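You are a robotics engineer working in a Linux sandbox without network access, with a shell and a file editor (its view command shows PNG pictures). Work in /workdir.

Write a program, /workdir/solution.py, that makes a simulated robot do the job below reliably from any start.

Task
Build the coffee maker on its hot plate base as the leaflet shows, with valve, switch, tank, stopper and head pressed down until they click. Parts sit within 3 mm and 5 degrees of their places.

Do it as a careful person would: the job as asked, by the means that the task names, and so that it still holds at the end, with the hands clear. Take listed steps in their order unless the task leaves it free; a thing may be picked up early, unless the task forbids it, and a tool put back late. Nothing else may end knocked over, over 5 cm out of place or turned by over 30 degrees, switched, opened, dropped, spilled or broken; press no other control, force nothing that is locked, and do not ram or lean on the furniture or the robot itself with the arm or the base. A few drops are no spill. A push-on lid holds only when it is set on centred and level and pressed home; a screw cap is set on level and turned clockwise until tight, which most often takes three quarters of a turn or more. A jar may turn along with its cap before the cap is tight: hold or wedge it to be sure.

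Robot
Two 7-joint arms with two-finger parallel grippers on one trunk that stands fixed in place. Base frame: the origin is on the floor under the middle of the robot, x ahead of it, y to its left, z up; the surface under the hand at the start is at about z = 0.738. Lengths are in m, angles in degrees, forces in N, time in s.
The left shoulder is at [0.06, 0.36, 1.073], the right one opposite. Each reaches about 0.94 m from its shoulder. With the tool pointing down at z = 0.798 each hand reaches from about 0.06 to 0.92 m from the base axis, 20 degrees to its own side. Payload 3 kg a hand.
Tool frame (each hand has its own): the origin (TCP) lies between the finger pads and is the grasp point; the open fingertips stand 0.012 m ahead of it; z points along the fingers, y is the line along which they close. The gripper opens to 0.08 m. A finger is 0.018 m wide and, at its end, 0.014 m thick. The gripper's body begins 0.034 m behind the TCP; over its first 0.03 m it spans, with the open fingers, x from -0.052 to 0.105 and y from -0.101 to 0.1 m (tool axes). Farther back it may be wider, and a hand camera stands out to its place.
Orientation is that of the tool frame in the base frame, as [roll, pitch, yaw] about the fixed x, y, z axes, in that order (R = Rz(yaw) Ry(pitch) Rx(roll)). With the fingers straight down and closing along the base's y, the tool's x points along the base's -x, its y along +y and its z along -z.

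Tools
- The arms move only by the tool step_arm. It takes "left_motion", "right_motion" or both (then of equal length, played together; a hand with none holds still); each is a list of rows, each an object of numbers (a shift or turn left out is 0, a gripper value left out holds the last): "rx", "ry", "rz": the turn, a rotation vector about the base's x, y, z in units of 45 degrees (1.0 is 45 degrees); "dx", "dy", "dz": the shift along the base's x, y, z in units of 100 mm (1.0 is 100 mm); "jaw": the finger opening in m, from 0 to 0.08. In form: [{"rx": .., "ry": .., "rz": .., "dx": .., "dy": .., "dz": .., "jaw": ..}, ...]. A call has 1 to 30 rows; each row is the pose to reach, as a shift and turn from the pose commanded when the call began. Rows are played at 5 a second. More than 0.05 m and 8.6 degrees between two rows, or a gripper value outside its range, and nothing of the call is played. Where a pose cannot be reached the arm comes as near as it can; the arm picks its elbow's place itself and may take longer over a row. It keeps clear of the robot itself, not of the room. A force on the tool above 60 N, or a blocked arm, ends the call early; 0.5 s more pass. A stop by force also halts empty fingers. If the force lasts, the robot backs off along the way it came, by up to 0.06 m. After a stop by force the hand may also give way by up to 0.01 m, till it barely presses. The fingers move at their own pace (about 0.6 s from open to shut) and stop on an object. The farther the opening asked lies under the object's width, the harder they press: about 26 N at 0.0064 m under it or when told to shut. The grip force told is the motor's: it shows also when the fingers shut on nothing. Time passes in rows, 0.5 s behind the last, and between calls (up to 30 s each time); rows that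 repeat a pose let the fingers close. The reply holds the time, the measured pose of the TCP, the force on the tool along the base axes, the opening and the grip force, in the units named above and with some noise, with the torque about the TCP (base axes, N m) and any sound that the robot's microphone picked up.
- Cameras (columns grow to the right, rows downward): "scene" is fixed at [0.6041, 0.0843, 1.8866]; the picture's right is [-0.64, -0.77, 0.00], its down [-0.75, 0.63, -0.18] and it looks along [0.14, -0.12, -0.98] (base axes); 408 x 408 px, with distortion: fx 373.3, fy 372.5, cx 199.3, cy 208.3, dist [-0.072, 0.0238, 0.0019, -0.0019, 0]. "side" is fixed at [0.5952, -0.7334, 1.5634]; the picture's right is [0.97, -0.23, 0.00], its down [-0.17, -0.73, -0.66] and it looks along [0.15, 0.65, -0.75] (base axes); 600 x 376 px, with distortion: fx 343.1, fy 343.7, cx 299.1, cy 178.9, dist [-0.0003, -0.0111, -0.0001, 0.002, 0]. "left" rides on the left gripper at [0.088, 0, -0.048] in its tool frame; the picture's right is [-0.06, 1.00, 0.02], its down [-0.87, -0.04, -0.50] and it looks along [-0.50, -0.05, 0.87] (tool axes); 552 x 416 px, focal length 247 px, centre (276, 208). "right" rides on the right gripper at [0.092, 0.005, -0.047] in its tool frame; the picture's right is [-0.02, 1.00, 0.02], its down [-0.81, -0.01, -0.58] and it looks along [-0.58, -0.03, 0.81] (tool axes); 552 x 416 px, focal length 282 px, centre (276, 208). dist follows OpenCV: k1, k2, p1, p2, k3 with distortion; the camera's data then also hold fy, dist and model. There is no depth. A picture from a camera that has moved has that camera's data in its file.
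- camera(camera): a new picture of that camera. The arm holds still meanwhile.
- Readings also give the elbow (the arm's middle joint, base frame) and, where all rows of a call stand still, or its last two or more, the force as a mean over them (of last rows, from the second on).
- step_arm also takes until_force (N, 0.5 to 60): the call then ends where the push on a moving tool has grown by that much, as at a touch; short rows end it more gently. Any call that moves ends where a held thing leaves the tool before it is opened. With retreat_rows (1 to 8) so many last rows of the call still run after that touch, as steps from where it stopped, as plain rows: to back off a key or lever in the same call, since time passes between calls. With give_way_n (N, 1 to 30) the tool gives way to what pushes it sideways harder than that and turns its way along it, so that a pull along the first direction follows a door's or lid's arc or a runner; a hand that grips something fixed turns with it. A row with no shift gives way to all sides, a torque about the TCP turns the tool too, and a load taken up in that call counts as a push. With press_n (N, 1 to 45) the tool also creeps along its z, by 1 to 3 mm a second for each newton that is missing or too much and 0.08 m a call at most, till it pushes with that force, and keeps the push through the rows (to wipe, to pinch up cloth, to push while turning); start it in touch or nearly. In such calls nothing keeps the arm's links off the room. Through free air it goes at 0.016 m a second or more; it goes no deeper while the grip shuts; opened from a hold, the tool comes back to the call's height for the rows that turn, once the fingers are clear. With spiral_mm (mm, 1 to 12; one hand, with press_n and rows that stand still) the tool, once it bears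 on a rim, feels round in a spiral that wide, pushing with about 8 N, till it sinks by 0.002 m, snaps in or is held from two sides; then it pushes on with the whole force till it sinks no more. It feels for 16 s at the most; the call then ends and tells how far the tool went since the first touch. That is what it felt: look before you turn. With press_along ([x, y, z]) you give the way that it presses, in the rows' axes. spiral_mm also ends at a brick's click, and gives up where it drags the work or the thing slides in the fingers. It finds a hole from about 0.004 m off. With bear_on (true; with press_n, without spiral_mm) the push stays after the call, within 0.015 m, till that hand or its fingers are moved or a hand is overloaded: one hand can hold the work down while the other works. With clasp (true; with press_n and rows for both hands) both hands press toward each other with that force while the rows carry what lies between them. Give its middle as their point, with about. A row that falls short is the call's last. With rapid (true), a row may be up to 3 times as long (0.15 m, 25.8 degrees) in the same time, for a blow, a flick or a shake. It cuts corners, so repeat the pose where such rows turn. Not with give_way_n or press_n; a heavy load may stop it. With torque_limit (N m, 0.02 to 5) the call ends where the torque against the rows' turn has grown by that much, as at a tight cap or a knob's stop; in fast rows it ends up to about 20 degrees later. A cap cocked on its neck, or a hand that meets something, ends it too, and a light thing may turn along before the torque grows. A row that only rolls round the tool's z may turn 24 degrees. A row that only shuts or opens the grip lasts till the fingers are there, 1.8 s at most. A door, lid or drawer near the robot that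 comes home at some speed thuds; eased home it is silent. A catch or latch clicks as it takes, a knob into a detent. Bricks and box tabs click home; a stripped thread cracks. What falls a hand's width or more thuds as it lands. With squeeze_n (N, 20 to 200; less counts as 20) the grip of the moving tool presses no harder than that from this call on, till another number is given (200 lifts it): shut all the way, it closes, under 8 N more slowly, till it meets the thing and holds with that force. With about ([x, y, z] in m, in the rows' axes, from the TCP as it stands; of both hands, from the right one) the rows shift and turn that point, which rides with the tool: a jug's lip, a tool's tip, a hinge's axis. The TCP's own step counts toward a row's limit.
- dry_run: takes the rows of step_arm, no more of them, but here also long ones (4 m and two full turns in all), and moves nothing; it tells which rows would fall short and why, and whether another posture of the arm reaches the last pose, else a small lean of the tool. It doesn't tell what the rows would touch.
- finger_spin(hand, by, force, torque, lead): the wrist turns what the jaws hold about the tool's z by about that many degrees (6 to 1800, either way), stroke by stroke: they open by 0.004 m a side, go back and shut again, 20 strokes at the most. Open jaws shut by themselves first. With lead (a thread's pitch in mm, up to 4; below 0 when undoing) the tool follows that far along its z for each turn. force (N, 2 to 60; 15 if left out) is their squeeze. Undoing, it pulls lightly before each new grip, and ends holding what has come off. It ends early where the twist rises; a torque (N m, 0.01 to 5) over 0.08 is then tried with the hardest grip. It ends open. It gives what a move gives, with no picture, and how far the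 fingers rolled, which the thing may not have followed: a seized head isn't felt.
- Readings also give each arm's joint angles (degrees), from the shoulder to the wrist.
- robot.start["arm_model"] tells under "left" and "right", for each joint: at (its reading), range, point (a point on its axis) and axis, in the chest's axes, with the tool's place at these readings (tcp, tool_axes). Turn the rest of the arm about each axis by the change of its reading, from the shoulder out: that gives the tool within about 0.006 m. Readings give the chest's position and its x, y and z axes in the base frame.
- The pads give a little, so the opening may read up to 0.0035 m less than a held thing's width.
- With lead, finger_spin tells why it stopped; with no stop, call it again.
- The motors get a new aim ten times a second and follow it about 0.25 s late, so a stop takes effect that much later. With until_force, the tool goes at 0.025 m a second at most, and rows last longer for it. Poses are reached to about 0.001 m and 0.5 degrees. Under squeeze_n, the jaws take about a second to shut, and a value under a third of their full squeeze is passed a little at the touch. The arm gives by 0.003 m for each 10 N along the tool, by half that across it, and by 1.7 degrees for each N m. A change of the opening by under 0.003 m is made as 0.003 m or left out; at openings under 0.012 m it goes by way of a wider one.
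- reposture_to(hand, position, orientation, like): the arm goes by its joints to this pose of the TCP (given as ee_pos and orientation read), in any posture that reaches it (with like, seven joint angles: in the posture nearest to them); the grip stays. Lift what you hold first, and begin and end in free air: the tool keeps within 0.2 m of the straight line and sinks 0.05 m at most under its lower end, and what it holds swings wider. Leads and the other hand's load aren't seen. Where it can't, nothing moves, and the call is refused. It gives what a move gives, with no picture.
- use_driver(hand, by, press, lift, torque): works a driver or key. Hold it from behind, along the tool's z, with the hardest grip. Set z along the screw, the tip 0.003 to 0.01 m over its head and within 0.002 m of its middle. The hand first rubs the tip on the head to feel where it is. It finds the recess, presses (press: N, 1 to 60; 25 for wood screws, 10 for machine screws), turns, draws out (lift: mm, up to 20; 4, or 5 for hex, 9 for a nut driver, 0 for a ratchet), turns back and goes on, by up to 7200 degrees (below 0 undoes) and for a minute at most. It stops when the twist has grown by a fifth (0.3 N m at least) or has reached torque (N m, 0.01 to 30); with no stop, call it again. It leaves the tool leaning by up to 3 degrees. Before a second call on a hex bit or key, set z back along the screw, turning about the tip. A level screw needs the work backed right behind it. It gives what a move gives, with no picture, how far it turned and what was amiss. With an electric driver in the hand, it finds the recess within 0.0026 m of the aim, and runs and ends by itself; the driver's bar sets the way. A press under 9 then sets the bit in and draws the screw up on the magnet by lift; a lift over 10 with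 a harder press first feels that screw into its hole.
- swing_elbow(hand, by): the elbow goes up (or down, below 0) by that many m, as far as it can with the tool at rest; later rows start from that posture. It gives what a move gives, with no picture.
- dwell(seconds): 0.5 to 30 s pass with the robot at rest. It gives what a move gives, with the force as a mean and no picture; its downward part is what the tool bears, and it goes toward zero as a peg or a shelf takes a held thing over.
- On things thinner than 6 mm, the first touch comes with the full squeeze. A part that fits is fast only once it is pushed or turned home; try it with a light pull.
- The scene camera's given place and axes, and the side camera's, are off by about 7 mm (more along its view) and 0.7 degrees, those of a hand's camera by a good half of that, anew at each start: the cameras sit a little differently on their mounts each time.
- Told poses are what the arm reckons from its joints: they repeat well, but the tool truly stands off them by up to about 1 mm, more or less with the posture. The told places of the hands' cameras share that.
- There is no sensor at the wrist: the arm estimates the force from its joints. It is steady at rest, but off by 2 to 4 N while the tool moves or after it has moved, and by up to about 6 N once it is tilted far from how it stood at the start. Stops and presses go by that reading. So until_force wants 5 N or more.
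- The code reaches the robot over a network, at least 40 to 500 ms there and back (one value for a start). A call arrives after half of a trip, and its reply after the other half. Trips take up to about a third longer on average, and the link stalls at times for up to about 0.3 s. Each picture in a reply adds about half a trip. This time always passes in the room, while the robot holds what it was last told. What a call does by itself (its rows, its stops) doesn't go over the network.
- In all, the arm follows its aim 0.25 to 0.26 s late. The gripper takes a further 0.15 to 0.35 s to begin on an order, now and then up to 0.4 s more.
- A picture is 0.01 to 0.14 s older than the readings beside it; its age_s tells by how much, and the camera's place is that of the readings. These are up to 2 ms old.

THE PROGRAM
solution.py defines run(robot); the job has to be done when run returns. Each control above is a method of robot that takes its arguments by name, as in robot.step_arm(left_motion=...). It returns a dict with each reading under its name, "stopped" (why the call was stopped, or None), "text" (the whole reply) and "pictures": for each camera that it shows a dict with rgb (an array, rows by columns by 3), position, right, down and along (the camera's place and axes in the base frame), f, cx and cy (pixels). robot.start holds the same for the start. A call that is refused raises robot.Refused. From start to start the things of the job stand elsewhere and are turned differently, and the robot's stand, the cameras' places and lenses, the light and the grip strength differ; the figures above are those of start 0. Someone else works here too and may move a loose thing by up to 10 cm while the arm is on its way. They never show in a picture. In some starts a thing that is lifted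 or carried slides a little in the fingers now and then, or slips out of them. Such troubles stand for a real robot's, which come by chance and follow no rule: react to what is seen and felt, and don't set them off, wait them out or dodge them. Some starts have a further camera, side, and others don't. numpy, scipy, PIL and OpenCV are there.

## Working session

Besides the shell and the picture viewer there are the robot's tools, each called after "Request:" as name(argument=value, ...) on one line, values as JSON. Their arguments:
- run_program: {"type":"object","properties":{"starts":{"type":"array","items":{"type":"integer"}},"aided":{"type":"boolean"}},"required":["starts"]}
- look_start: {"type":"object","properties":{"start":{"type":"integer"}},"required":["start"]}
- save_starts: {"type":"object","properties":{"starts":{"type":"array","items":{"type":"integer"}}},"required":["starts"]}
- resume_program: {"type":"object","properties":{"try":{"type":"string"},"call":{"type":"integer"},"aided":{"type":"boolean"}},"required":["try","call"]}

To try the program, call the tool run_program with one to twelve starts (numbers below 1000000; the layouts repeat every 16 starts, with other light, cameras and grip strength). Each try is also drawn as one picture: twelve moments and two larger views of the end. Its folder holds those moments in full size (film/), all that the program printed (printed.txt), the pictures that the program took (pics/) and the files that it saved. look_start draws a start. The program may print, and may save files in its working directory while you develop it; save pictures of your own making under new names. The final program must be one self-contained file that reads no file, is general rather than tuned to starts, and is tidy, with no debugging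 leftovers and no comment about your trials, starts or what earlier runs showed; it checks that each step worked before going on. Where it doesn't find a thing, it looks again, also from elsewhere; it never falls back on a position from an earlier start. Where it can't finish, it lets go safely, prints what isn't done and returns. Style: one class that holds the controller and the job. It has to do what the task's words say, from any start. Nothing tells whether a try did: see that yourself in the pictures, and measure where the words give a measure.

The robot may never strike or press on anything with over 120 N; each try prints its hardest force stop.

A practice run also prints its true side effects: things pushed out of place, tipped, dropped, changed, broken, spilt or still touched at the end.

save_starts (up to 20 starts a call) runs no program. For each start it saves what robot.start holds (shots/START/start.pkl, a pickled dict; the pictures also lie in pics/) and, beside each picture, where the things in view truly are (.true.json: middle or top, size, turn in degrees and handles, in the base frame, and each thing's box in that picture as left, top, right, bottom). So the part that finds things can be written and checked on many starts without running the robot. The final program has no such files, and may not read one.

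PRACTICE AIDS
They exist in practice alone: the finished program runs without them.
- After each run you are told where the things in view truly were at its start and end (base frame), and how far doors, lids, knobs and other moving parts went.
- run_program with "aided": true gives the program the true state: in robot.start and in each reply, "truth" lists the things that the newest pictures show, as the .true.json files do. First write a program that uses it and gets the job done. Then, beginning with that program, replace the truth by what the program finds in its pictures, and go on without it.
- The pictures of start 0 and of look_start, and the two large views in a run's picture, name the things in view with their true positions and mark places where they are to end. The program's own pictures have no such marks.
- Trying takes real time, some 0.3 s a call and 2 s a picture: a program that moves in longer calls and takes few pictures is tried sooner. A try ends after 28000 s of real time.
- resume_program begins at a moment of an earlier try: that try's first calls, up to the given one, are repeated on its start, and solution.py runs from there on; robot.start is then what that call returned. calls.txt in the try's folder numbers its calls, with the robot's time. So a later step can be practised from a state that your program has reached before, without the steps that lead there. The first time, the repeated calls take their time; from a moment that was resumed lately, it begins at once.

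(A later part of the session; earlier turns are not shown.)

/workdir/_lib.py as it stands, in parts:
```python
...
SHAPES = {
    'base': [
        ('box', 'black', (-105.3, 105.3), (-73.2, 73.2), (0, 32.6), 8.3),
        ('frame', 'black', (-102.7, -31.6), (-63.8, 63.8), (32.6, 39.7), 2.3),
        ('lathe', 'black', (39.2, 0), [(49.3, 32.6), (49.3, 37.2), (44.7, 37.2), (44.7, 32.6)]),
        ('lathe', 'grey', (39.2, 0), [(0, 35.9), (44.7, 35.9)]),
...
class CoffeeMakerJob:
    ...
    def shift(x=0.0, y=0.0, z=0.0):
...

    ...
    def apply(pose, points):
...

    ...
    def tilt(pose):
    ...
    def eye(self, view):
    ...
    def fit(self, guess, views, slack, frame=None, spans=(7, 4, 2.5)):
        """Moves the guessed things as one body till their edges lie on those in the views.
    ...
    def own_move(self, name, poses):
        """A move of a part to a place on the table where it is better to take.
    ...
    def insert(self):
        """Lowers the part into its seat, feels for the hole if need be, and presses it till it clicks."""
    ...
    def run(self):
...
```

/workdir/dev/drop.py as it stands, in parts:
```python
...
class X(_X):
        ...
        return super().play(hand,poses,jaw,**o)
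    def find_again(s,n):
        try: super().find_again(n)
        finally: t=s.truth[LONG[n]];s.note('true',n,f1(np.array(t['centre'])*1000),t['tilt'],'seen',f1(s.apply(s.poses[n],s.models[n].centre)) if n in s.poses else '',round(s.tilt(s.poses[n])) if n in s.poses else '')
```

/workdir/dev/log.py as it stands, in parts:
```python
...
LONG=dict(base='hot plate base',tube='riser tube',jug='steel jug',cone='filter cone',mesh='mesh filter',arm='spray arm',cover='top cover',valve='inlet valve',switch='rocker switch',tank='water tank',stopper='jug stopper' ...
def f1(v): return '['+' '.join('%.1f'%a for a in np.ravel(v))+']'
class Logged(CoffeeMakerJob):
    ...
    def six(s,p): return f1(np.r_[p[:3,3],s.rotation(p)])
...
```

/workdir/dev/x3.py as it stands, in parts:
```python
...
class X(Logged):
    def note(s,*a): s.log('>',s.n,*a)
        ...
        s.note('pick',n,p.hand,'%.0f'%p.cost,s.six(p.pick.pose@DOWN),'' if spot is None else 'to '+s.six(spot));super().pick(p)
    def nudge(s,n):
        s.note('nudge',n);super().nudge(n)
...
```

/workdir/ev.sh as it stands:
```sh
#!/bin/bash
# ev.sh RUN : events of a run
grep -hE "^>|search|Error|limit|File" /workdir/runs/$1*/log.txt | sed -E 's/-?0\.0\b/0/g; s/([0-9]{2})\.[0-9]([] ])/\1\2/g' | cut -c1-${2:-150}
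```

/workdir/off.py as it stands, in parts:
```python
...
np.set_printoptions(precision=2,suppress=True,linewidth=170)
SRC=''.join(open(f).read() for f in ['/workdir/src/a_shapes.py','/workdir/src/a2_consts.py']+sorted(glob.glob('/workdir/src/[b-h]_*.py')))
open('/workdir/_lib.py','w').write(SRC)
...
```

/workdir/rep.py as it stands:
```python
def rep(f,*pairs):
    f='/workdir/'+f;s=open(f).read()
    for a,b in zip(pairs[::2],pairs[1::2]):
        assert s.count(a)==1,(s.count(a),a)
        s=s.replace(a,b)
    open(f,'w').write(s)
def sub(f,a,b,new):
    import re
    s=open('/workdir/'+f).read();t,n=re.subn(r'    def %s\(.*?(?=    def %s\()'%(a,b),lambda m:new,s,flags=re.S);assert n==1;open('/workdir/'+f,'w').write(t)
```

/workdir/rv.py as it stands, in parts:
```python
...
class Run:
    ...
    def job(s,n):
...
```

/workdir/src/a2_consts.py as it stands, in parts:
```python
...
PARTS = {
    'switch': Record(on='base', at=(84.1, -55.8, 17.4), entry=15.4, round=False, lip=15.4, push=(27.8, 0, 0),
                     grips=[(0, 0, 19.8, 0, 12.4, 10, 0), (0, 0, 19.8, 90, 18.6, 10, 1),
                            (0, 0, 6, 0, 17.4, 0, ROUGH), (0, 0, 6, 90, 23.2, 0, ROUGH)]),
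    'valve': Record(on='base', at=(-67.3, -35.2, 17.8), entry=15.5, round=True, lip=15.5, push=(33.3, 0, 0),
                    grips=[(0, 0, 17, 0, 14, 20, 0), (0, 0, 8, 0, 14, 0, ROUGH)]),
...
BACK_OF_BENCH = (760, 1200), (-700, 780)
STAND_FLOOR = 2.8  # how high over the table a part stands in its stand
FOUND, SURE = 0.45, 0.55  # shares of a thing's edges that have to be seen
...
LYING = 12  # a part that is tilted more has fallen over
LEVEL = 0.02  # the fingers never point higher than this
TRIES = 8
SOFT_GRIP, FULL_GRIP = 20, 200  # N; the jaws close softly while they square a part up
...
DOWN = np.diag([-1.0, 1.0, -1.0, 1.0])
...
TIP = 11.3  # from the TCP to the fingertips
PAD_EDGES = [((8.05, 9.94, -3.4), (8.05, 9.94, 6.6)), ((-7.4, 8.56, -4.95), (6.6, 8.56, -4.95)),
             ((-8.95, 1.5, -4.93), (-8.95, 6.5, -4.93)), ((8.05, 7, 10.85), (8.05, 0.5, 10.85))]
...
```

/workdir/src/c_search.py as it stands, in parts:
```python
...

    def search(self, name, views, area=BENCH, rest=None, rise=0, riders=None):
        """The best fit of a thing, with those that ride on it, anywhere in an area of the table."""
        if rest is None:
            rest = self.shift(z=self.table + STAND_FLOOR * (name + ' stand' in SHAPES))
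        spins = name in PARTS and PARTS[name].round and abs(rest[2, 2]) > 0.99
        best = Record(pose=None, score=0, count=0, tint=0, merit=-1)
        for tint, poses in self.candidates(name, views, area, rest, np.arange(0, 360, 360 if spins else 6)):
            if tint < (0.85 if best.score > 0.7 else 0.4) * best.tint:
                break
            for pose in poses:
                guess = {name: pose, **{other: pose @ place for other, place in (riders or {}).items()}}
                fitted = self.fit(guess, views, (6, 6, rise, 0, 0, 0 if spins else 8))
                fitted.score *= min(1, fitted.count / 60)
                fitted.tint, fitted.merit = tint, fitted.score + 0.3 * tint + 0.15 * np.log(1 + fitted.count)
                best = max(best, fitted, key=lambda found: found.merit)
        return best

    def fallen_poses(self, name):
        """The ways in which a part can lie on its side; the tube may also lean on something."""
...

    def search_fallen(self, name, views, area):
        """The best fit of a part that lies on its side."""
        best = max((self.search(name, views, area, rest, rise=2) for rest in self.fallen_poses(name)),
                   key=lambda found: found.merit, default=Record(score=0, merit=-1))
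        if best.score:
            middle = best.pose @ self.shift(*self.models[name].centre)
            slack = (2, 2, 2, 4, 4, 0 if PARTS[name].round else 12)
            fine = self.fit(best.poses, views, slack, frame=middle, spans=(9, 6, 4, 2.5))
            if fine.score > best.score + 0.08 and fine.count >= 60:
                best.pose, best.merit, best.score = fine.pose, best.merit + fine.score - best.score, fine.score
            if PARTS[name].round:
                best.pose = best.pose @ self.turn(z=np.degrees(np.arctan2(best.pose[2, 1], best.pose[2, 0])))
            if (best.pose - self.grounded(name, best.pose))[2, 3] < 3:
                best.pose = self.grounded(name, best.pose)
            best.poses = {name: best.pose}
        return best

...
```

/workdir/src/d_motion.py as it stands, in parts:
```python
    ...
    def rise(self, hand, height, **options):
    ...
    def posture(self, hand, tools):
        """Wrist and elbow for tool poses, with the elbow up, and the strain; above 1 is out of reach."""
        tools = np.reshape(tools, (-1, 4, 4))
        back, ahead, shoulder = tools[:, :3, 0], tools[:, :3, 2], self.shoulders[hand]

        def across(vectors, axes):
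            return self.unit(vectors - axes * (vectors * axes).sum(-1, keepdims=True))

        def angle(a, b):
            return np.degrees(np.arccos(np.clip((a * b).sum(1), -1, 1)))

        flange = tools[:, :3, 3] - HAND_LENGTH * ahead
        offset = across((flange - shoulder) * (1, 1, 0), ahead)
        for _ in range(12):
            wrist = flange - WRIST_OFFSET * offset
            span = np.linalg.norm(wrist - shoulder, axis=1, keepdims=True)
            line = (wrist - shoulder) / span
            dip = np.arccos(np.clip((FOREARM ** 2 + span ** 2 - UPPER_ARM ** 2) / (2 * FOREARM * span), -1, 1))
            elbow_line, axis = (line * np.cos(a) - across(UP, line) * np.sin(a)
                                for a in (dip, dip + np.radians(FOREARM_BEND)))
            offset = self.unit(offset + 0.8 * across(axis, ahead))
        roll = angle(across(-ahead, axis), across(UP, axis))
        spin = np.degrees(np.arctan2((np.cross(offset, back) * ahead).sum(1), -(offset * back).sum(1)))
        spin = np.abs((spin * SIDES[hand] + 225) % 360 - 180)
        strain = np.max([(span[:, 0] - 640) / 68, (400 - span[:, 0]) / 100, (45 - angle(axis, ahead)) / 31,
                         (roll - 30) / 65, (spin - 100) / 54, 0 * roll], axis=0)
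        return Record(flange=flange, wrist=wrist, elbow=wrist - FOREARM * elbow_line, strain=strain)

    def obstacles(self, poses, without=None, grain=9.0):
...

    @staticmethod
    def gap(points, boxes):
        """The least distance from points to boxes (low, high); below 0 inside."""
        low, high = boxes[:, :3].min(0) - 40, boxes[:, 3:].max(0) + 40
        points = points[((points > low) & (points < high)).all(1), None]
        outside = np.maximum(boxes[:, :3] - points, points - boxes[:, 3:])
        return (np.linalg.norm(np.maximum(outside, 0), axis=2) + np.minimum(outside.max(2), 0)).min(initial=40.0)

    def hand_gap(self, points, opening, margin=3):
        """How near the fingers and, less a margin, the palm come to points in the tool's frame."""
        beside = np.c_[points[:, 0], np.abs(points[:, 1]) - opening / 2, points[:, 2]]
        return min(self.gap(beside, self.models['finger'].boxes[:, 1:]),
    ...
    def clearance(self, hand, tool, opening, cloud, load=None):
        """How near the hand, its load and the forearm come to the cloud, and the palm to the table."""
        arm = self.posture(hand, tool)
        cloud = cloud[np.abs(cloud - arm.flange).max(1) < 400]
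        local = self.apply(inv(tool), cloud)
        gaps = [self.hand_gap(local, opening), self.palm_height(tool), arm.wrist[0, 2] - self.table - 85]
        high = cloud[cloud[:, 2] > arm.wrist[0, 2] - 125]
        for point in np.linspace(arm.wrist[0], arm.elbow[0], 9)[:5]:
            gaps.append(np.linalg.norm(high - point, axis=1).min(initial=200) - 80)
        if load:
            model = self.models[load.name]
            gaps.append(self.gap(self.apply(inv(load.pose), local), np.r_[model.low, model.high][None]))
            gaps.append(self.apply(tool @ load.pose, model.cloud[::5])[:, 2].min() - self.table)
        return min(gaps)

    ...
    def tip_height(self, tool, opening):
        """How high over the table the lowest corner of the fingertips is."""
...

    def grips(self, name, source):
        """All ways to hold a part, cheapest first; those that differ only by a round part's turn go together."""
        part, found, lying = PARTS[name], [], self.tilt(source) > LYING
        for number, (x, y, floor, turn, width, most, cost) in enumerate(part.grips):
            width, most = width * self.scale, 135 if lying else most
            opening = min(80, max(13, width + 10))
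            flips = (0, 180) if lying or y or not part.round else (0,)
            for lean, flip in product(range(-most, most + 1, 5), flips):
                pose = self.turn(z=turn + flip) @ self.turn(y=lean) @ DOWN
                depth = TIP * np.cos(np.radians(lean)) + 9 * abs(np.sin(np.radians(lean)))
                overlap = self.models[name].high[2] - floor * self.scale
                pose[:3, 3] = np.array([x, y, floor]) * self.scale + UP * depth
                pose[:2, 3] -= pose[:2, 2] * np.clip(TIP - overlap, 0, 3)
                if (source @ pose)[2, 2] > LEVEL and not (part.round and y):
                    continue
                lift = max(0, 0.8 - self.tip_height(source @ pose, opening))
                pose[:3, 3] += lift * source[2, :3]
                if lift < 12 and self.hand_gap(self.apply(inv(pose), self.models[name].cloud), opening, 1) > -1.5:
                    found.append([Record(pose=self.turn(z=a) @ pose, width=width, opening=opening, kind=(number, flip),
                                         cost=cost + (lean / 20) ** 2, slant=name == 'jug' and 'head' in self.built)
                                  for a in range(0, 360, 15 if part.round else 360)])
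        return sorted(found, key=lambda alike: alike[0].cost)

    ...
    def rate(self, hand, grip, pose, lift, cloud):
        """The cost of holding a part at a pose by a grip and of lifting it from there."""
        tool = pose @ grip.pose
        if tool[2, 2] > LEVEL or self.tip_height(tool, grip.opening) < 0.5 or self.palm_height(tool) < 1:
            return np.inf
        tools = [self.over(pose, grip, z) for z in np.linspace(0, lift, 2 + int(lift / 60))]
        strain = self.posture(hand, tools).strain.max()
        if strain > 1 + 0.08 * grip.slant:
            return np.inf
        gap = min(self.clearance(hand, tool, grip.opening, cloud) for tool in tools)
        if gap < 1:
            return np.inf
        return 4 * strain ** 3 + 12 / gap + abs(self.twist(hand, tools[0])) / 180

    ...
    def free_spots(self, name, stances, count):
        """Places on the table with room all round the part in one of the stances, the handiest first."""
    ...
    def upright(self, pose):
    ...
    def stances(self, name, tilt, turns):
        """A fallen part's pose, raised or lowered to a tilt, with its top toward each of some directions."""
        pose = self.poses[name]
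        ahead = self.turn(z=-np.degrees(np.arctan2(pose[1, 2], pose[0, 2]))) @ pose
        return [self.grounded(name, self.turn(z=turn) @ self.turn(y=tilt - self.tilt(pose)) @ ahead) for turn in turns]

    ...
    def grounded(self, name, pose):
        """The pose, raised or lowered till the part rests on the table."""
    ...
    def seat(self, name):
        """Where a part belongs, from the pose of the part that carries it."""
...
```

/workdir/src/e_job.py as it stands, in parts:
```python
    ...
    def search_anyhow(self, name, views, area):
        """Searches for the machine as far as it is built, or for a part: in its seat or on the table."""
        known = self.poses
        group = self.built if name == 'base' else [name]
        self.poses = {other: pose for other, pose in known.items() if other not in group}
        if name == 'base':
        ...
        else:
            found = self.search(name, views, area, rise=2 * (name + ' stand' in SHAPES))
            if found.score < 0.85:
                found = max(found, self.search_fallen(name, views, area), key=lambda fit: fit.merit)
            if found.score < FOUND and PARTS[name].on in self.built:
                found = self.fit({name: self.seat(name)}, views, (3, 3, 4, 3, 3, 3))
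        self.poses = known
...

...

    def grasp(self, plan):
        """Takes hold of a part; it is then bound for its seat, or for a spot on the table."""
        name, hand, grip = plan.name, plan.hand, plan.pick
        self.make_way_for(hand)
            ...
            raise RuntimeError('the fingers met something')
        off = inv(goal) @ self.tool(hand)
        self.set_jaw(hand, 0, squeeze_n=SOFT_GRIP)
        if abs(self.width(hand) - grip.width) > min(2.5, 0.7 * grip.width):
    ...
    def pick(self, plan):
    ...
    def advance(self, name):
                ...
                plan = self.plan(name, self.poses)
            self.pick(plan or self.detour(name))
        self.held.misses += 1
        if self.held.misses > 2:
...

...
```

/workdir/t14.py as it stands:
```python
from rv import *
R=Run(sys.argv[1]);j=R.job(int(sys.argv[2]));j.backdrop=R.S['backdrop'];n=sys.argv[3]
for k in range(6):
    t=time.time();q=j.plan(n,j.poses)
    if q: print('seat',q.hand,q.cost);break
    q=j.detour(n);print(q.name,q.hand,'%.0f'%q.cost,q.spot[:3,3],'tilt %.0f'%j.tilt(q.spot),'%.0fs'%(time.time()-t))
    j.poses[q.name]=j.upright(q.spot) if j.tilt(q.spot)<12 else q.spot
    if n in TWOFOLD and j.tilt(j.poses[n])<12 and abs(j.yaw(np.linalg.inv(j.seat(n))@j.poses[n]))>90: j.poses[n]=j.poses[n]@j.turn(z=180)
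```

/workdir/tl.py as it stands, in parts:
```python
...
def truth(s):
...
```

```bash
cd /workdir && export OMP_NUM_THREADS=1 && python3 - <<'E'
from rep import *
rep('src/a2_consts.py',"STAND_FLOOR = 2.8","BASE_TOP = 32.8\nSTAND_FLOOR = 2.8","TRIES = 8","TRIES = 10")
rep('src/c_search.py',
"""            for pose in poses:
                guess =""","""            for pose in poses:
                if not riders and not self.supported(name, pose):
                    continue
                guess =""",
"""    def search(self, name""","""    def supported(self, name, pose):
        \"\"\"Whether a thing at a pose rests on the base or beside it, and neither floats nor sticks in it.\"\"\"
        cloud = self.apply(pose, self.models[name].cloud)
        foot = cloud[cloud[:, 2] < cloud[:, 2].min() + 2].mean(0)
        local = self.apply(inv(self.poses.get('base', np.eye(4))), foot)
        return (np.abs(local) < self.models['base'].high)[:2].all() == (foot[2] > self.table + BASE_TOP / 2)

    def search(self, name""",
'''    def search_fallen(self, name, views, area):
        """The best fit of a part that lies on its side."""
        best = max((self.search(name, views, area, rest, rise=2) for rest in self.fallen_poses(name)),
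                   key=lambda found: found.merit, default=Record(score=0, merit=-1))
''','''    def search_fallen(self, name, views, area, level):
        """The best fit of a part that has come to rest in any way at a level over the table."""
        best = max((self.search(name, views, area, self.shift(z=level) @ rest, rise=2)
                    for rest in [self.shift(z=self.table), *self.fallen_poses(name)]), key=lambda found: found.merit)
''',
"""            if (best.pose - self.grounded(name, best.pose))[2, 3] < 3:
                best.pose = self.grounded(name, best.pose)
""","""            if (best.pose - self.grounded(name, best.pose))[2, 3] < level + 2.5:
                best.pose = self.shift(z=level) @ self.grounded(name, best.pose)
""")
rep('src/e_job.py',
"""            if found.score < 0.85:
                found = max(found, self.search_fallen(name, views, area), key=lambda fit: fit.merit)
""","""            for level in (0, BASE_TOP * self.scale):
                if found.score < 0.85:
                    found = max(found, self.search_fallen(name, views, area, level), key=lambda fit: fit.merit)
""",
"in its seat or on the table.","on the table, on the base or in its seat.",
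"""            self.pick(plan or self.detour(name))
""","""            plan = plan or self.detour(name)
            if not plan.pick.opening:
                return self.push_aside(plan)
            self.pick(plan)
""",
'''    def grasp(self, plan):
        """Takes hold of a part; it is then bound for its seat, or for a spot on the table."""
''','''    def approach(self, plan):
        """Brings the fingers down to a part, guided by sight."""
''',
"""        off = inv(goal) @ self.tool(hand)
""","""
    def push_aside(self, plan):
        way = (plan.spot - self.poses[plan.name])[:2, 3]
        self.approach(plan)
        self.move(plan.hand, self.shift(*way) @ self.aims[plan.hand], step=4, until_force=8)
        self.rise(plan.hand, 60)
        self.lost[plan.name] = plan.spot

    def grasp(self, plan):
        \"\"\"Takes hold of a part; it is then bound for its seat, or for a spot on the table.\"\"\"
        name, hand, grip = plan.name, plan.hand, plan.pick
        self.approach(plan)
        off = inv(self.poses[name] @ grip.pose) @ self.tool(hand)
""")
rep('src/d_motion.py',
"""        for number, (x, y, floor,""","""        level = self.apply(source, self.models[name].cloud)[:, 2].min() - self.table
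        for number, (x, y, floor,""",
"lift = max(0, 0.8 - self.tip_height","lift = max(0, self.lowest_tips(level) - self.tip_height",
"""    def grips(self, name""","""    @staticmethod
    def lowest_tips(level):
        \"\"\"How low the fingertips may go for a part that rests at a level over the table.\"\"\"
        return level + 2.3 if level > 10 else 0.8

    def grips(self, name""")
sub('src/d_motion.py','detour','grounded','''    def shove(self, name, poses):
        """A push with the shut fingers that slides a part out of a tight corner to where it can be taken."""
        source, cloud = poses[name], self.obstacles(poses, without=name, grain=3.0)
        body = self.apply(source, self.models[name].cloud[::3])
        middle, low, ways = body.mean(0), body[:, 2].min(), []
        others = KDTree(cloud[cloud[:, 2] > low + 2])
        for heading, length in product(range(0, 360, 15), (25, 45, 70, 100, 140)):
            ahead = self.turn(z=heading)[:3, 0]
            room = [others.query(body + ahead * way)[0].min() for way in range(0, length + 1, 5)]
            inside = (self.room @ np.r_[(middle + ahead * length)[:2], 1]).max() < 0
            if inside and min(room) > min(3, room[0] - 0.5):
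                ways.append((length - 2 * min(room[-1], 60), heading, self.shift(*ahead * length) @ source))
        for _, heading, spot in sorted(ways, key=lambda way: way[0]):
            frame = self.shift(*middle[:2]) @ self.turn(z=heading)
            local, options = self.apply(inv(frame), body), []
            for turn, lean, roll in product((0, 90, 180, 270), (0, -15, 15, -30), (0, -15, 15)):
                thick, wide = (15.5, 10.5) if turn % 180 else (10.5, 15.5)
                tool = frame @ self.shift(local[np.abs(local[:, 1]) < wide + 3, 0].min() - thick - 5) @ self.turn(z=turn)
                tool = self.shift(*tool[:3, 3]) @ self.turn(roll, lean) @ self.shift(*-tool[:3, 3]) @ tool @ DOWN @ self.shift(z=-TIP)
                tool[2, 3] += self.lowest_tips(low - self.table) + 0.7 - self.tip_height(tool, 0)
                push = Record(pose=inv(source) @ tool, opening=0, slant=False, kind=heading)
                options += [(abs(lean) / 10 + abs(roll) / 10 + self.rate(hand, push, source, 60, cloud), hand, push)
                            for hand in SIDES if (name, hand, heading) not in self.failed_grips]
            for cost, hand, push in sorted(options, key=lambda option: option[0]):
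                if cost < np.inf and all(self.rate(hand, push, pose, 60, cloud) < np.inf for pose in np.linspace(spot, source, 8)):
                    if self.plan(name, {**poses, name: spot}, [spot]):
                        return Record(cost=cost, name=name, hand=hand, pick=push, spot=self.shift(*5 * frame[:3, 0]) @ spot)
                    break
        return None

    def clear_way(self, name, move):
        """A move on the table of a neighbour that keeps the hand from taking a part, or from a move of it."""
        source = self.poses[name]
        loose = [other for other in PARTS if other not in self.built + [name]
                 and (other + ' stand' not in SHAPES or self.tilt(self.poses[other]) > LYING)]
        near = sorted(loose, key=lambda other: np.linalg.norm((self.poses[other] - source)[:2, 3]))[:5]
        near = [other for other in near if self.plan(other, self.poses, [self.poses[other]])]
        for group in [[other] for other in near] + [near[:count + 1] for count in range(1, len(near))]:
            rest = {other: pose for other, pose in self.poses.items() if other not in group}
            wish = self.plan(name, rest) or move(name, rest)
            for other in group if wish else ():
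                pose = self.poses[other]
                stances = [pose] if self.tilt(pose) > LYING else [self.upright(self.seat(other)), self.upright(pose)]
                clear = [spot for spot in [pose, *self.free_spots(other, stances, 40)]
                         if self.rate(wish.hand, wish.pick, source, 60, self.obstacles({other: spot}, grain=3.0)) < np.inf]
                plan = clear and clear[0] is not pose and self.plan(other, self.poses, clear)
                if plan:
                    return plan
        return None

    def detour(self, name):
        """A move on the table, of the part itself or of a neighbour, after which the part is better to take."""
        for move in (self.own_move, self.shove):
            plan = move(name, self.poses) or self.clear_way(name, move)
            if plan:
                return plan
        self.lost[name] = self.poses[name]
        raise RuntimeError('there is no way to take it')

''')
E
sed -i "s/print(q.name,q.hand,'%.0f'%q.cost,q.spot/print(q.name,'' if q.pick.opening else 'SHOVE',q.hand,'%.0f'%q.cost,q.spot/" t14.py
head -12 off.py | cut -c1-200; python3 t14.py 029_start129 82 valve; python3 t14.py 027_start122 267 tube
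```

```text
import glob,pickle,json,sys,time,numpy as np,cv2
import tl
np.set_printoptions(precision=2,suppress=True,linewidth=170)
SRC=''.join(open(f).read() for f in ['/workdir/src/a_shapes.py','/workdir/src/a2_consts.py']+sorted(glob.glob('/workdir/src/[b-h]_*.py')))
open('/workdir/_lib.py','w').write(SRC)
from _lib import *
import _lib
LONG=dict(base='hot plate base',tube='riser tube',jug='steel jug',cone='filter cone',mesh='mesh filter',arm='spray arm',cover='top cover',valve='inlet valve',switch='rocker switch',tank='water tank',s
def mk(scale=1.,table=738.):
    j=CoffeeMakerJob.__new__(CoffeeMakerJob);j.mounts={h:np.eye(4) for h in SIDES};j.table=table;j.poses={};j.failed_grips=[];j.backdrop=np.zeros((1,3));j.brackets={};j.held=None;j.shoulders={h:np.arr
def tscale(T):
    r=tl.truth(10);return sum(sum(T[n]['size']) for n in LONG.values())/sum(sum(r[n]['size']) for n in LONG.values())
tank  left 1 [830.   370.   739.53] tilt 0 46s
valve SHOVE left 10 [643.5  294.35 746.51] tilt 90 17s
valve  left 38 [680.   -20.   746.51] tilt 90 19s
valve  left 28 [620.    40.   740.31] tilt 8 3s
seat left 7.567255494074493
Still running in the background as job /tmp/bash_jobs.1000/4cdb6c3553c1 (pid 8437).
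```

```bash
cd /workdir && kill -- -$(cat /tmp/bash_jobs.1000/4cdb6c3553c1/pid); export OMP_NUM_THREADS=1 && python3 - <<'E'
from rep import *
sub('src/d_motion.py','shove','clear_way','''    def pushes(self, name, source, heading, cloud):
        """The ways to set the shut fingers down behind a part that is to slide toward a heading, cheapest first."""
        body, found = self.apply(source, self.models[name].cloud), []
        frame = self.shift(*body.mean(0)[:2]) @ self.turn(z=heading)
        local = self.apply(inv(frame), body)
        for turn, lean, roll in product((0, 90, 180, 270), (0, -15, 15, -30), (0, -15, 15)):
            thick, wide = BLADE[::-1] if turn % 180 else BLADE
            behind = self.apply(frame, (local[np.abs(local[:, 1]) < wide + 3, 0].min() - thick - 4, 0, 0))
            tool = self.shift(*behind) @ self.turn(roll, lean) @ self.turn(z=heading + turn) @ DOWN @ self.shift(z=-TIP)
            tool[2, 3] += self.lowest_tips(body[:, 2].min() - self.table) + 0.7 - self.tip_height(tool, 0)
            push = Record(pose=inv(source) @ tool, opening=0, slant=False, kind=heading)
            found += [Record(cost=np.hypot(lean, roll) / 10 + self.rate(hand, push, source, 60, cloud), name=name, hand=hand, pick=push)
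                      for hand in SIDES if (name, hand, heading) not in self.failed_grips]
        return sorted((plan for plan in found if plan.cost < np.inf), key=lambda plan: plan.cost)

    def shove(self, name, poses):
        """A push that slides a part out of a tight corner, to where it can be taken."""
        source, cloud = poses[name], self.obstacles(poses, without=name, grain=3.0)
        body, ways = self.apply(source, self.models[name].cloud[::3]), {}
        others = KDTree(cloud[cloud[:, 2] > body[:, 2].min() + 2])
        least = min(3, others.query(body)[0].min() - 0.5)
        for heading in range(0, 360, 15):
            for length in range(5, 150, 5):
                step = self.shift(*length * self.turn(z=heading)[:3, 0])
                room = min(60, others.query(self.apply(step, body), distance_upper_bound=60)[0].min())
                if room < least or (self.room @ np.r_[self.apply(step, body.mean(0))[:2], 1]).max() > 0:
                    break
                if length % 25 == 0:
                    ways.setdefault(heading, []).append((length - 2 * room, length, step @ source))
        for heading in sorted(ways, key=lambda heading: min(ways[heading])[0]):
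            plans = self.pushes(name, source, heading, cloud)[:8]
            for _, _, spot in sorted(ways[heading]):
                plan = next((plan for plan in plans if all(self.rate(plan.hand, plan.pick, pose, 60, cloud) < np.inf
                                                           for pose in np.linspace(spot, source, 8))), None)
                if plan and self.plan(name, {**poses, name: spot}, [spot]):
                    return Record(**vars(plan), spot=spot)
        return None

''')
rep('src/d_motion.py',"""        gap = min(self.clearance(hand, tool, grip.opening, cloud) for tool in tools)
        if gap < 1:
            return np.inf
""","""        gap = np.inf
        for tool in tools:
            gap = min(gap, self.clearance(hand, tool, grip.opening, cloud))
            if gap < 1:
                return np.inf
""")
rep('src/a2_consts.py',"PAD_EDGES =","BLADE = 10.5, 15.5  # half the extent of the shut fingertips along the tool's x and y\nPAD_EDGES =")
E
(timeout 250 python3 t14.py 029_start129 82 valve > /tmp/a.txt 2>&1 &) ; timeout 280 python3 -u -m cProfile -s tottime t14.py 027_start122 267 tube 2>&1 | head -24 | cut -c1-150; cat /tmp/a.txt
```

```text
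jug  right 2 [ 710.   -440.    735.19] tilt 0 157s
tank  left 1 [830.   370.   739.53] tilt 0 27s
valve SHOVE left 10 [657.64 308.5  746.51] tilt 90 14s
valve  left 25 [680.   -20.   746.51] tilt 90 18s
valve  left 28 [620.    40.   740.31] tilt 8 3s
seat left 7.567255494074493
```

```bash
cd /workdir && export OMP_NUM_THREADS=1 && cat > /tmp/p.py <<'E'
import sys;sys.path.insert(0,'/workdir')
from rv import *
import cProfile,pstats
R=Run('027_start122');j=R.job(267);j.backdrop=R.S['backdrop'];n='tube'
print(len(j.obstacles(j.poses,without=n,grain=3.)),len(j.backdrop),len(j.grips(n,j.poses[n])))
for f in (lambda:j.plan(n,j.poses),lambda:j.own_move(n,j.poses),lambda:j.shove(n,j.poses)):
    t=time.time();print(f() is not None,time.time()-t)
cProfile.run('j.own_move(n,j.poses);j.shove(n,j.poses)','/tmp/prof');pstats.Stats('/tmp/prof').sort_stats('cumtime').print_stats(14)
print(j.poses[n],j.poses['base'][:3,3])
E
timeout 500 python3 /tmp/p.py | cut -c1-140; python3 rv.py 027_start122 1 2 $(grep -E "^  #2(6|7)[0-9] cam" runs/027_start122/log.txt | sed -E 's/ *#([0-9]+).*/\1/' | sed -n 2,3p)
```

```text
39980 7447 153
False 0.5623428821563721
False 1.066910982131958
False 8.27821683883667
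Tue Jan  5 09:46:51 2027    /tmp/prof

         2989901 function calls in 10.050 seconds

   Ordered by: cumulative time
   List reduced from 145 to 14 due to restriction <14>

   ncalls  tottime  percall  cumtime  percall filename:lineno(function)
        1    0.000    0.000   10.050   10.050 {built-in method builtins.exec}
        1    0.000    0.000   10.049   10.049 <string>:1(<module>)
    16329    0.058    0.000    9.578    0.001 /workdir/_lib.py:1000(rate)
        1    0.003    0.003    8.845    8.845 /workdir/_lib.py:1136(shove)
      880    0.843    0.001    7.575    0.009 /workdir/_lib.py:910(clearance)
       17    0.039    0.002    7.145    0.420 /workdir/_lib.py:1121(pushes)
     1328    0.094    0.000    4.134    0.003 /workdir/_lib.py:904(hand_gap)
   324373    4.078    0.000    4.078    0.000 {method 'reduce' of 'numpy.ufunc' objects}
     2656    1.601    0.001    3.951    0.001 /workdir/_lib.py:896(gap)
     2683    0.532    0.000    2.615    0.001 /workdir/_lib.py:862(posture)
        2    0.011    0.006    2.602    1.301 /workdir/_lib.py:1016(plan)
     8194    0.005    0.000    2.364    0.000 {method 'max' of 'numpy.ndarray' objects}


[[  0.    -1.    -0.06 756.99]
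 [ -0.    -0.06   1.   -62.78]
 [ -1.    -0.    -0.   739.62]
 [  0.     0.     0.     1.  ]] [651.76  53.13 735.19]
```

View /workdir/pics/m.png

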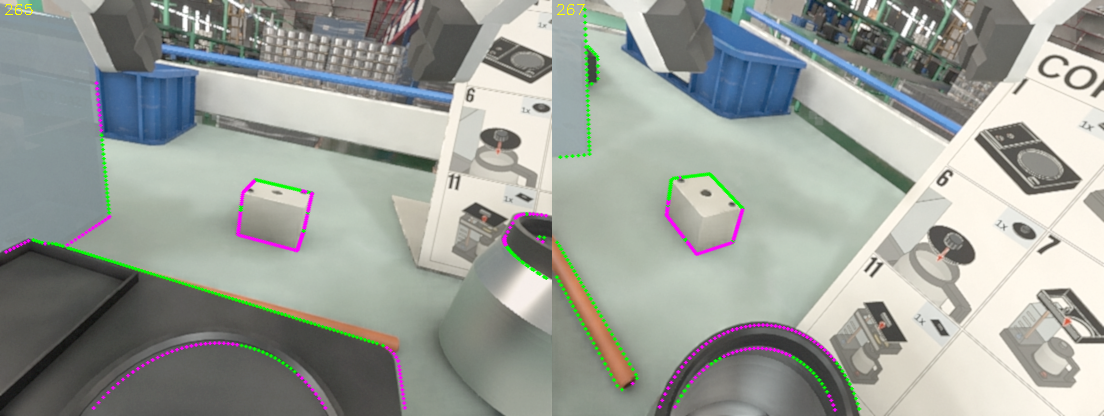

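```bash
cd /workdir && export OMP_NUM_THREADS=1 && grep -n "def apply" -A4 src/b_vision.py && python3 - <<'E'
from rep import *
sub('src/d_motion.py','gap','hand_gap','''    def gap(points, boxes):
        """The least distance from points to boxes (low, high), up to 40 mm; below 0 inside."""
        for axis in range(3):
            along = points[:, axis]
            points = points[(along > boxes[:, axis].min() - 40) & (along < boxes[:, axis + 3].max() + 40)]
        x, y, z = (np.maximum(boxes[:, [axis]] - points[:, axis], points[:, axis] - boxes[:, [axis + 3]]) for axis in range(3))
        inside = np.maximum(np.maximum(x, y), z).min(initial=0)
        return inside or np.sqrt(sum(np.maximum(way, 0) ** 2 for way in (x, y, z)).min(initial=1600))

''')
rep('src/d_motion.py',"""        cloud = cloud[np.abs(cloud - arm.flange).max(1) < 400]
""","","Record(flange=flange, wrist","Record(wrist")
E
timeout 500 python3 /tmp/p.py | cut -c1-140 | head -28
```

```text
16:    def apply(pose, points):
17-        return np.asarray(points, float) @ pose[:3, :3].T + pose[:3, 3]
18-
19-    @staticmethod
20-    def rotation(pose):
39980 7447 153
False 0.4041738510131836
False 0.7036194801330566
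False 4.529778242111206
Tue Jan  5 09:51:17 2027    /tmp/prof

         3001029 function calls in 6.115 seconds

   Ordered by: cumulative time
   List reduced from 147 to 14 due to restriction <14>

   ncalls  tottime  percall  cumtime  percall filename:lineno(function)
        1    0.000    0.000    6.115    6.115 {built-in method builtins.exec}
        1    0.000    0.000    6.115    6.115 <string>:1(<module>)
    16329    0.059    0.000    5.612    0.000 /workdir/_lib.py:1001(rate)
        1    0.004    0.004    5.343    5.343 /workdir/_lib.py:1137(shove)
       17    0.046    0.003    4.361    0.257 /workdir/_lib.py:1122(pushes)
      880    0.361    0.000    3.408    0.004 /workdir/_lib.py:912(clearance)
     2683    0.581    0.000    2.891    0.001 /workdir/_lib.py:862(posture)
        2    0.011    0.006    1.543    0.771 /workdir/_lib.py:1017(plan)
   104637    0.365    0.000    1.277    0.000 /workdir/_lib.py:867(across)
     1328    0.052    0.000    1.170    0.001 /workdir/_lib.py:906(hand_gap)
    96588    0.266    0.000    1.058    0.000 /workdir/_lib.py:880(<genexpr>)
     2656    0.646    0.000    1.007    0.000 /workdir/_lib.py:896(gap)
   136833    0.329    0.000    0.942    0.000 /workdir/_lib.py:267(unit)
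```

```bash
cd /workdir && python3 - <<'E'
from rep import *
rep('dev/x3.py',"    def nudge(s,n):","""    def push_aside(s,p):
        s.note('shove',p.name,p.hand,s.six(p.spot));return super().push_aside(p)
    def find_again(s,n):
        try: super().find_again(n)
        finally:
            if LONG[n] in s.truth: t=s.truth[LONG[n]];s.note('true',n,f1(np.array(t['centre'])*1000),t['tilt'],'seen',f1(s.apply(s.poses[n],s.models[n].centre)) if n in s.poses else '',round(s.tilt(s.poses[n])) if n in s.poses else '')
    def nudge(s,n):""")
s=open('dev/drop.py').read();open('dev/drop.py','w').write(s[:s.index('    def find_again')])
E
RES=029_start129:82 LAST=valve python3 build.py dev/x3.py
```

```text
1795 lines
```

Request:
resume_program(try="029_start129", call=82, aided=true)

```text
start 129: the program ran to its end; ended at 407 s after 118 calls; force stops 0; side effects: none; picture: runs/030_start129/film.png
truly, at the start (base frame, m): hot plate base middle [0.701, 0.149, 0.76], turned -69.0 degrees; riser tube middle [0.876, 0.175, 0.842], turned -82.0 degrees; steel jug middle [0.801, -0.027, 0.786], turned -68.0 degrees; filter cone middle [0.817, -0.235, 0.768], turned -110.0 degrees; mesh filter middle [0.697, -0.259, 0.766], turned -92.0 degrees; spray arm middle [0.624, -0.059, 0.748], turned -78.0 degrees; top cover middle [0.618, 0.512, 0.753], turned -56.0 degrees; inlet valve middle [0.597, 0.327, 0.759], turned -82.0 degrees; rocker switch middle [0.696, -0.015, 0.754], turned -73.0 degrees; water tank middle [0.756, 0.354, 0.817], turned -77.0 degrees; jug stopper middle [0.717, -0.13, 0.752], turned -88.0 degrees; brew head middle [0.828, 0.538, 0.763], turned -90.0 degrees
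truly, at the end (base frame, m): hot plate base middle [0.701, 0.149, 0.76], turned -69.0 degrees; riser tube middle [0.876, 0.175, 0.842], turned -82.0 degrees; steel jug middle [0.801, -0.027, 0.786], turned -68.0 degrees; filter cone middle [0.817, -0.235, 0.768], turned -110.0 degrees; mesh filter middle [0.697, -0.259, 0.766], turned -92.0 degrees; spray arm middle [0.624, -0.059, 0.748], turned -78.0 degrees; top cover middle [0.618, 0.512, 0.753], turned -56.0 degrees; inlet valve middle [0.645, 0.199, 0.775], turned 144.0 degrees; rocker switch middle [0.679, 0.052, 0.772], turned -69.0 degrees; water tank middle [0.83, 0.371, 0.817], turned -77.0 degrees; jug stopper middle [0.717, -0.13, 0.752], turned -88.0 degrees; brew head middle [0.828, 0.538, 0.763], turned -90.0 degrees
Not done: tube, tank, jug, stopper, head, cone, mesh, arm, cover
```

```bash
cd /workdir && ./ev.sh 030 | grep -v search; DROP=switch:135,valve:185,tube:170,tank:220,jug:180 LAST=jug python3 build.py dev/x3.py dev/drop.py
```

```text
> 88 true valve [637 267 748] 90 seen [637 267 746] 90
> 88 pick tank left 1 [0 0 141 3.9 -3.9 89] to [830 370 739 0 0 -76]
> 108 shove valve left [657 308 746 115 -21 115]
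> 123 true valve [660 295 748] 90 seen [660 294 746] 90
> 123 pick valve left 25 [5.9 0 26 121 0 132] to [680 -20 746 39 -83 39]
> 143 pick valve left 28 [7.4 0 29 0 70 0] to [620 40 740 -9.8 -3.5 -139]
> 165 pick valve left 8 [0 0 28 -7.9 0 179] 
> 197 review valve [-0.2 -0.2 0.1 -0.1 0 -0.3] true [-0.4 0.3 0.8 0 0] True
> 200 END switch[0 -0.4 0.7 0 0] valve[-0.4 0.3 0.8 0 0] cpu 43
1808 lines
```

Request:
run_program(starts=[134,135,136,137], aided=true)

```text
start 134: the program ran to its end; ended at 465 s after 258 calls; force stops 0; side effects: cm tank was dropped, not set down; picture: runs/031_start134/film.png
truly, at the start (base frame, m): hot plate base middle [0.682, 0.007, 0.758], turned -96.0 degrees; riser tube middle [0.867, 0.001, 0.841], turned -91.0 degrees; steel jug middle [0.638, -0.368, 0.784], turned 73.0 degrees; filter cone middle [0.827, -0.184, 0.767], turned -84.0 degrees; mesh filter middle [0.767, -0.366, 0.765], turned -88.0 degrees; spray arm middle [0.599, -0.207, 0.746], turned -98.0 degrees; top cover middle [0.695, 0.386, 0.752], turned -80.0 degrees; inlet valve middle [0.614, 0.194, 0.758], turned -91.0 degrees; rocker switch middle [0.699, -0.159, 0.753], turned -127.0 degrees; water tank middle [0.761, 0.169, 0.816], turned -86.0 degrees; jug stopper middle [0.711, -0.242, 0.75], turned -119.0 degrees; brew head middle [0.902, 0.381, 0.762], turned -88.0 degrees
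truly, at the end (base frame, m): hot plate base middle [0.681, 0.007, 0.758], turned -96.0 degrees; riser tube middle [0.688, 0.073, 0.856], turned -118.0 degrees; steel jug middle [0.638, -0.368, 0.784], turned 73.0 degrees; filter cone middle [0.827, -0.184, 0.767], turned -84.0 degrees; mesh filter middle [0.767, -0.366, 0.765], turned -88.0 degrees; spray arm middle [0.599, -0.207, 0.746], turned -98.0 degrees; top cover middle [0.696, 0.386, 0.752], turned -81.0 degrees; inlet valve middle [0.653, 0.077, 0.773], turned -50.0 degrees; rocker switch middle [0.618, -0.07, 0.77], turned -96.0 degrees; water tank middle [0.695, 0.272, 0.78], turned -81.0 degrees; jug stopper middle [0.711, -0.242, 0.75], turned -119.0 degrees; brew head middle [0.902, 0.381, 0.762], turned -88.0 degrees
switch: None
switch: the switch slipped out
valve: None
valve: the valve slipped out
tube: None
tube: the tube slipped out
tank: None
tank: the tank slipped out
tank: the tank is not where it was
CRASH

start 135: the program ran to its end; ended at 1528 s after 680 calls; force stops 1, the hardest at 60 N; side effects: cm base on the floor; cm valve on the floor; cm switch on the floor; picture: runs/031_start135/film.png
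truly, at the start (base frame, m): hot plate base middle [0.72, 0.078, 0.752], turned -95.0 degrees; riser tube middle [0.865, 0.077, 0.835], turned -87.0 degrees; steel jug middle [0.812, -0.32, 0.778], turned 169.0 degrees; filter cone middle [0.646, -0.327, 0.761], turned -74.0 degrees; mesh filter middle [0.854, -0.143, 0.759], turned -53.0 degrees; spray arm middle [0.615, -0.134, 0.74], turned -111.0 degrees; top cover middle [0.627, 0.434, 0.746], turned -61.0 degrees; inlet valve middle [0.599, 0.251, 0.752], turned -87.0 degrees; rocker switch middle [0.582, 0.008, 0.747], turned -76.0 degrees; water tank middle [0.724, 0.257, 0.81], turned -89.0 degrees; jug stopper middle [0.728, -0.187, 0.744], turned -94.0 degrees; brew head middle [0.819, 0.474, 0.756], turned -88.0 degrees
truly, at the end (base frame, m): hot plate base middle [-0.276, -0.795, 0.012], turned 94.0 degrees; riser tube middle [0.865, 0.077, 0.835], turned -87.0 degrees; steel jug middle [0.812, -0.32, 0.778], turned 169.0 degrees; filter cone middle [0.646, -0.327, 0.761], turned -74.0 degrees; mesh filter middle [0.854, -0.143, 0.759], turned -53.0 degrees; spray arm middle [0.62, -0.17, 0.74], turned -112.0 degrees; top cover middle [0.627, 0.434, 0.746], turned -61.0 degrees; inlet valve middle [-0.236, -0.859, 0.033], turned 60.0 degrees; rocker switch middle [-0.227, -0.709, 0.024], turned 94.0 degrees; water tank middle [0.724, 0.257, 0.81], turned -89.0 degrees; jug stopper middle [0.728, -0.187, 0.744], turned -94.0 degrees; brew head middle [0.819, 0.474, 0.756], turned -88.0 degrees
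switch: None
switch: the switch slipped out
switch: the base is not where it was
switch: the switch is not to be seen in its seat
valve: it does not slip in
valve: the base is not where it was
valve: cannot find the base
valve: cannot find the base
valve: cannot find the base
valve: cannot find the base
valve: cannot find the base
valve: cannot find the base
valve: cannot find the base
valve: cannot find the base
Not done: valve, tube, tank, jug, stopper, head, cone, mesh, arm, cover

start 136: the program ran to its end; ended at 679 s after 213 calls; force stops 0; side effects: none; picture: runs/031_start136/film.png
truly, at the start (base frame, m): hot plate base middle [0.7, 0.089, 0.764], turned -89.0 degrees; riser tube middle [0.862, 0.118, 0.849], turned -85.0 degrees; steel jug middle [0.795, -0.136, 0.791], turned -102.0 degrees; filter cone middle [0.904, -0.251, 0.773], turned -122.0 degrees; mesh filter middle [0.686, -0.323, 0.771], turned -65.0 degrees; spray arm middle [0.607, -0.131, 0.752], turned -93.0 degrees; top cover middle [0.589, 0.45, 0.757], turned -87.0 degrees; inlet valve middle [0.592, 0.285, 0.764], turned -85.0 degrees; rocker switch middle [0.702, -0.095, 0.758], turned -70.0 degrees; water tank middle [0.81, 0.279, 0.823], turned -103.0 degrees; jug stopper middle [0.706, -0.174, 0.756], turned -63.0 degrees; brew head middle [0.799, 0.479, 0.768], turned -109.0 degrees
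truly, at the end (base frame, m): hot plate base middle [0.699, 0.09, 0.764], turned -89.0 degrees; riser tube middle [0.862, 0.118, 0.849], turned -85.0 degrees; steel jug middle [0.8, -0.16, 0.791], turned -89.0 degrees; filter cone middle [0.904, -0.251, 0.773], turned -122.0 degrees; mesh filter middle [0.686, -0.323, 0.771], turned -65.0 degrees; spray arm middle [0.607, -0.131, 0.752], turned -93.0 degrees; top cover middle [0.589, 0.45, 0.757], turned -87.0 degrees; inlet valve middle [0.638, 0.203, 0.761], turned -84.0 degrees; rocker switch middle [0.644, 0.004, 0.776], turned 91.0 degrees; water tank middle [0.81, 0.279, 0.823], turned -103.0 degrees; jug stopper middle [0.706, -0.174, 0.756], turned -63.0 degrees; brew head middle [0.799, 0.479, 0.768], turned -109.0 degrees
switch: None
switch: the switch slipped out
valve: None
valve: the valve slipped out
valve: there is no way to take it
valve: there is no way to take it
valve: there is no way to take it
valve: there is no way to take it
valve: there is no way to take it
valve: there is no way to take it
valve: there is no way to take it
valve: there is no way to take it
Not done: valve, tube, tank, jug, stopper, head, cone, mesh, arm, cover

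start 137: the program ran to its end; ended at 241 s after 110 calls; force stops 0; side effects: none; picture: runs/031_start137/film.png
truly, at the start (base frame, m): hot plate base middle [0.652, 0.119, 0.756], turned -75.0 degrees; riser tube middle [0.859, 0.141, 0.837], turned -82.0 degrees; steel jug middle [0.789, -0.099, 0.781], turned -67.0 degrees; filter cone middle [0.782, -0.247, 0.764], turned -48.0 degrees; mesh filter middle [0.667, -0.274, 0.762], turned -68.0 degrees; spray arm middle [0.609, -0.122, 0.744], turned -83.0 degrees; top cover middle [0.597, 0.47, 0.749], turned -92.0 degrees; inlet valve middle [0.579, 0.291, 0.755], turned -82.0 degrees; rocker switch middle [0.731, 0.005, 0.75], turned -83.0 degrees; water tank middle [0.689, 0.294, 0.812], turned -95.0 degrees; jug stopper middle [0.711, -0.16, 0.747], turned -85.0 degrees; brew head middle [0.832, 0.499, 0.759], turned -84.0 degrees
truly, at the end (base frame, m): hot plate base middle [0.652, 0.12, 0.756], turned -75.0 degrees; riser tube middle [0.859, 0.141, 0.837], turned -82.0 degrees; steel jug middle [0.789, -0.099, 0.781], turned -67.0 degrees; filter cone middle [0.782, -0.247, 0.764], turned -48.0 degrees; mesh filter middle [0.667, -0.274, 0.762], turned -68.0 degrees; spray arm middle [0.609, -0.122, 0.744], turned -83.0 degrees; top cover middle [0.597, 0.47, 0.749], turned -92.0 degrees; inlet valve middle [0.589, 0.185, 0.776], turned -119.0 degrees; rocker switch middle [0.621, 0.027, 0.767], turned -75.0 degrees; water tank middle [0.689, 0.294, 0.812], turned -95.0 degrees; jug stopper middle [0.711, -0.16, 0.747], turned -85.0 degrees; brew head middle [0.832, 0.499, 0.759], turned -84.0 degrees; leaflet middle [1.006, -0.116, 0.859], turned -70.0 degrees
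switch: None
switch: the switch slipped out
valve: None
valve: the valve slipped out
CRASH
```

```bash
cd /workdir && ./ev.sh 031_start135 | grep -v search | head -24; for s in 134 137; do grep -B6 -A1 "Error" runs/031_start$s/log.txt | cut -c1-170; done
```

```text
> 32 survey scale 0.981/0.981 table 732.6/733
> 32 pick switch left 8 [0.5 0 32 0 10 0] 
> 44 TEST DROP switch [658 1.6 794 0 0.2 -94]
> 46 TROUBLE switch None
> 52 true switch [648 -55 741] 82 seen [648 -54 740] 82
> 52 pick arm right 2 [-31 0 14 -15 0 179] to [620 -170 732 0 0 -111]
> 74 pick switch left 13 [0 4.3 34 -31 -31 -86] to [590 -50 733 8.0 0.7 10]
> 94 pick switch left 8 [0 -0.5 32 7.9 -7.9 89] 
> 107 TROUBLE switch the base is not where it was
> 113 true base [647 89 752] 0 seen [647 89 752] 0
  #127 step l 6 [-1.6 0.7 -3.1]  -> [580 14 779] F [-11 1.6 47] w80 g0 q 6 113 -33 22 55 {'stopped': 'the force on the tool passed its limit at 60 N (
> 136 TROUBLE switch the switch is not to be seen in its seat
> 142 true switch [590 -96 741] 82 seen [591 -95 740] 82
> 142 pick switch left 18 [0 3.6 32 -50 -50 -79] to [620 -50 739 78 -28 -32]
> 163 pick switch left 11 [0 4.2 34 -31 -31 -86] to [680 -80 733 6.3 6.3 89]
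> 183 pick switch left 9 [0 -0.5 32 7.9 -7.9 89] 
> 212 review switch [0 -0.6 0.6 -1.2 -0.3 -0.3] true [-0.3 0.4 0.8 0 0] True
> 212 pick valve right 12 [0 0 30 7.9 -19 44] 
> 233 TEST DROP valve [621 157 766 -0.2 -0.1 -97]
> 327 TROUBLE valve it does not slip in
> 330 TROUBLE valve the base is not where it was
> 374 true base [-276 -795 12] 0 seen [648 88 752] 0
> 374 TROUBLE valve cannot find the base
> 416 true base [-276 -795 12] 0 seen [648 88 752] 0
  File "solution.py", line 1748, in search
    f=super().search(n,*a,**k);s.log('    search',n,'%.2f'%f.score,f.count,s.six(f.pose));return f
                                                                           ~~~~~^^^^^^^^
  File "solution.py", line 1716, in six
    def six(s,p): return f1(np.r_[p[:3,3],s.rotation(p)])
                                  ~^^^^^^
TypeError: 'NoneType' object is not subscriptable
  #258 cam scene 
  File "solution.py", line 1748, in search
    f=super().search(n,*a,**k);s.log('    search',n,'%.2f'%f.score,f.count,s.six(f.pose));return f
                                                                           ~~~~~^^^^^^^^
  File "solution.py", line 1716, in six
    def six(s,p): return f1(np.r_[p[:3,3],s.rotation(p)])
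                                  ~^^^^^^
TypeError: 'NoneType' object is not subscriptable
  #110 cam scene 
```

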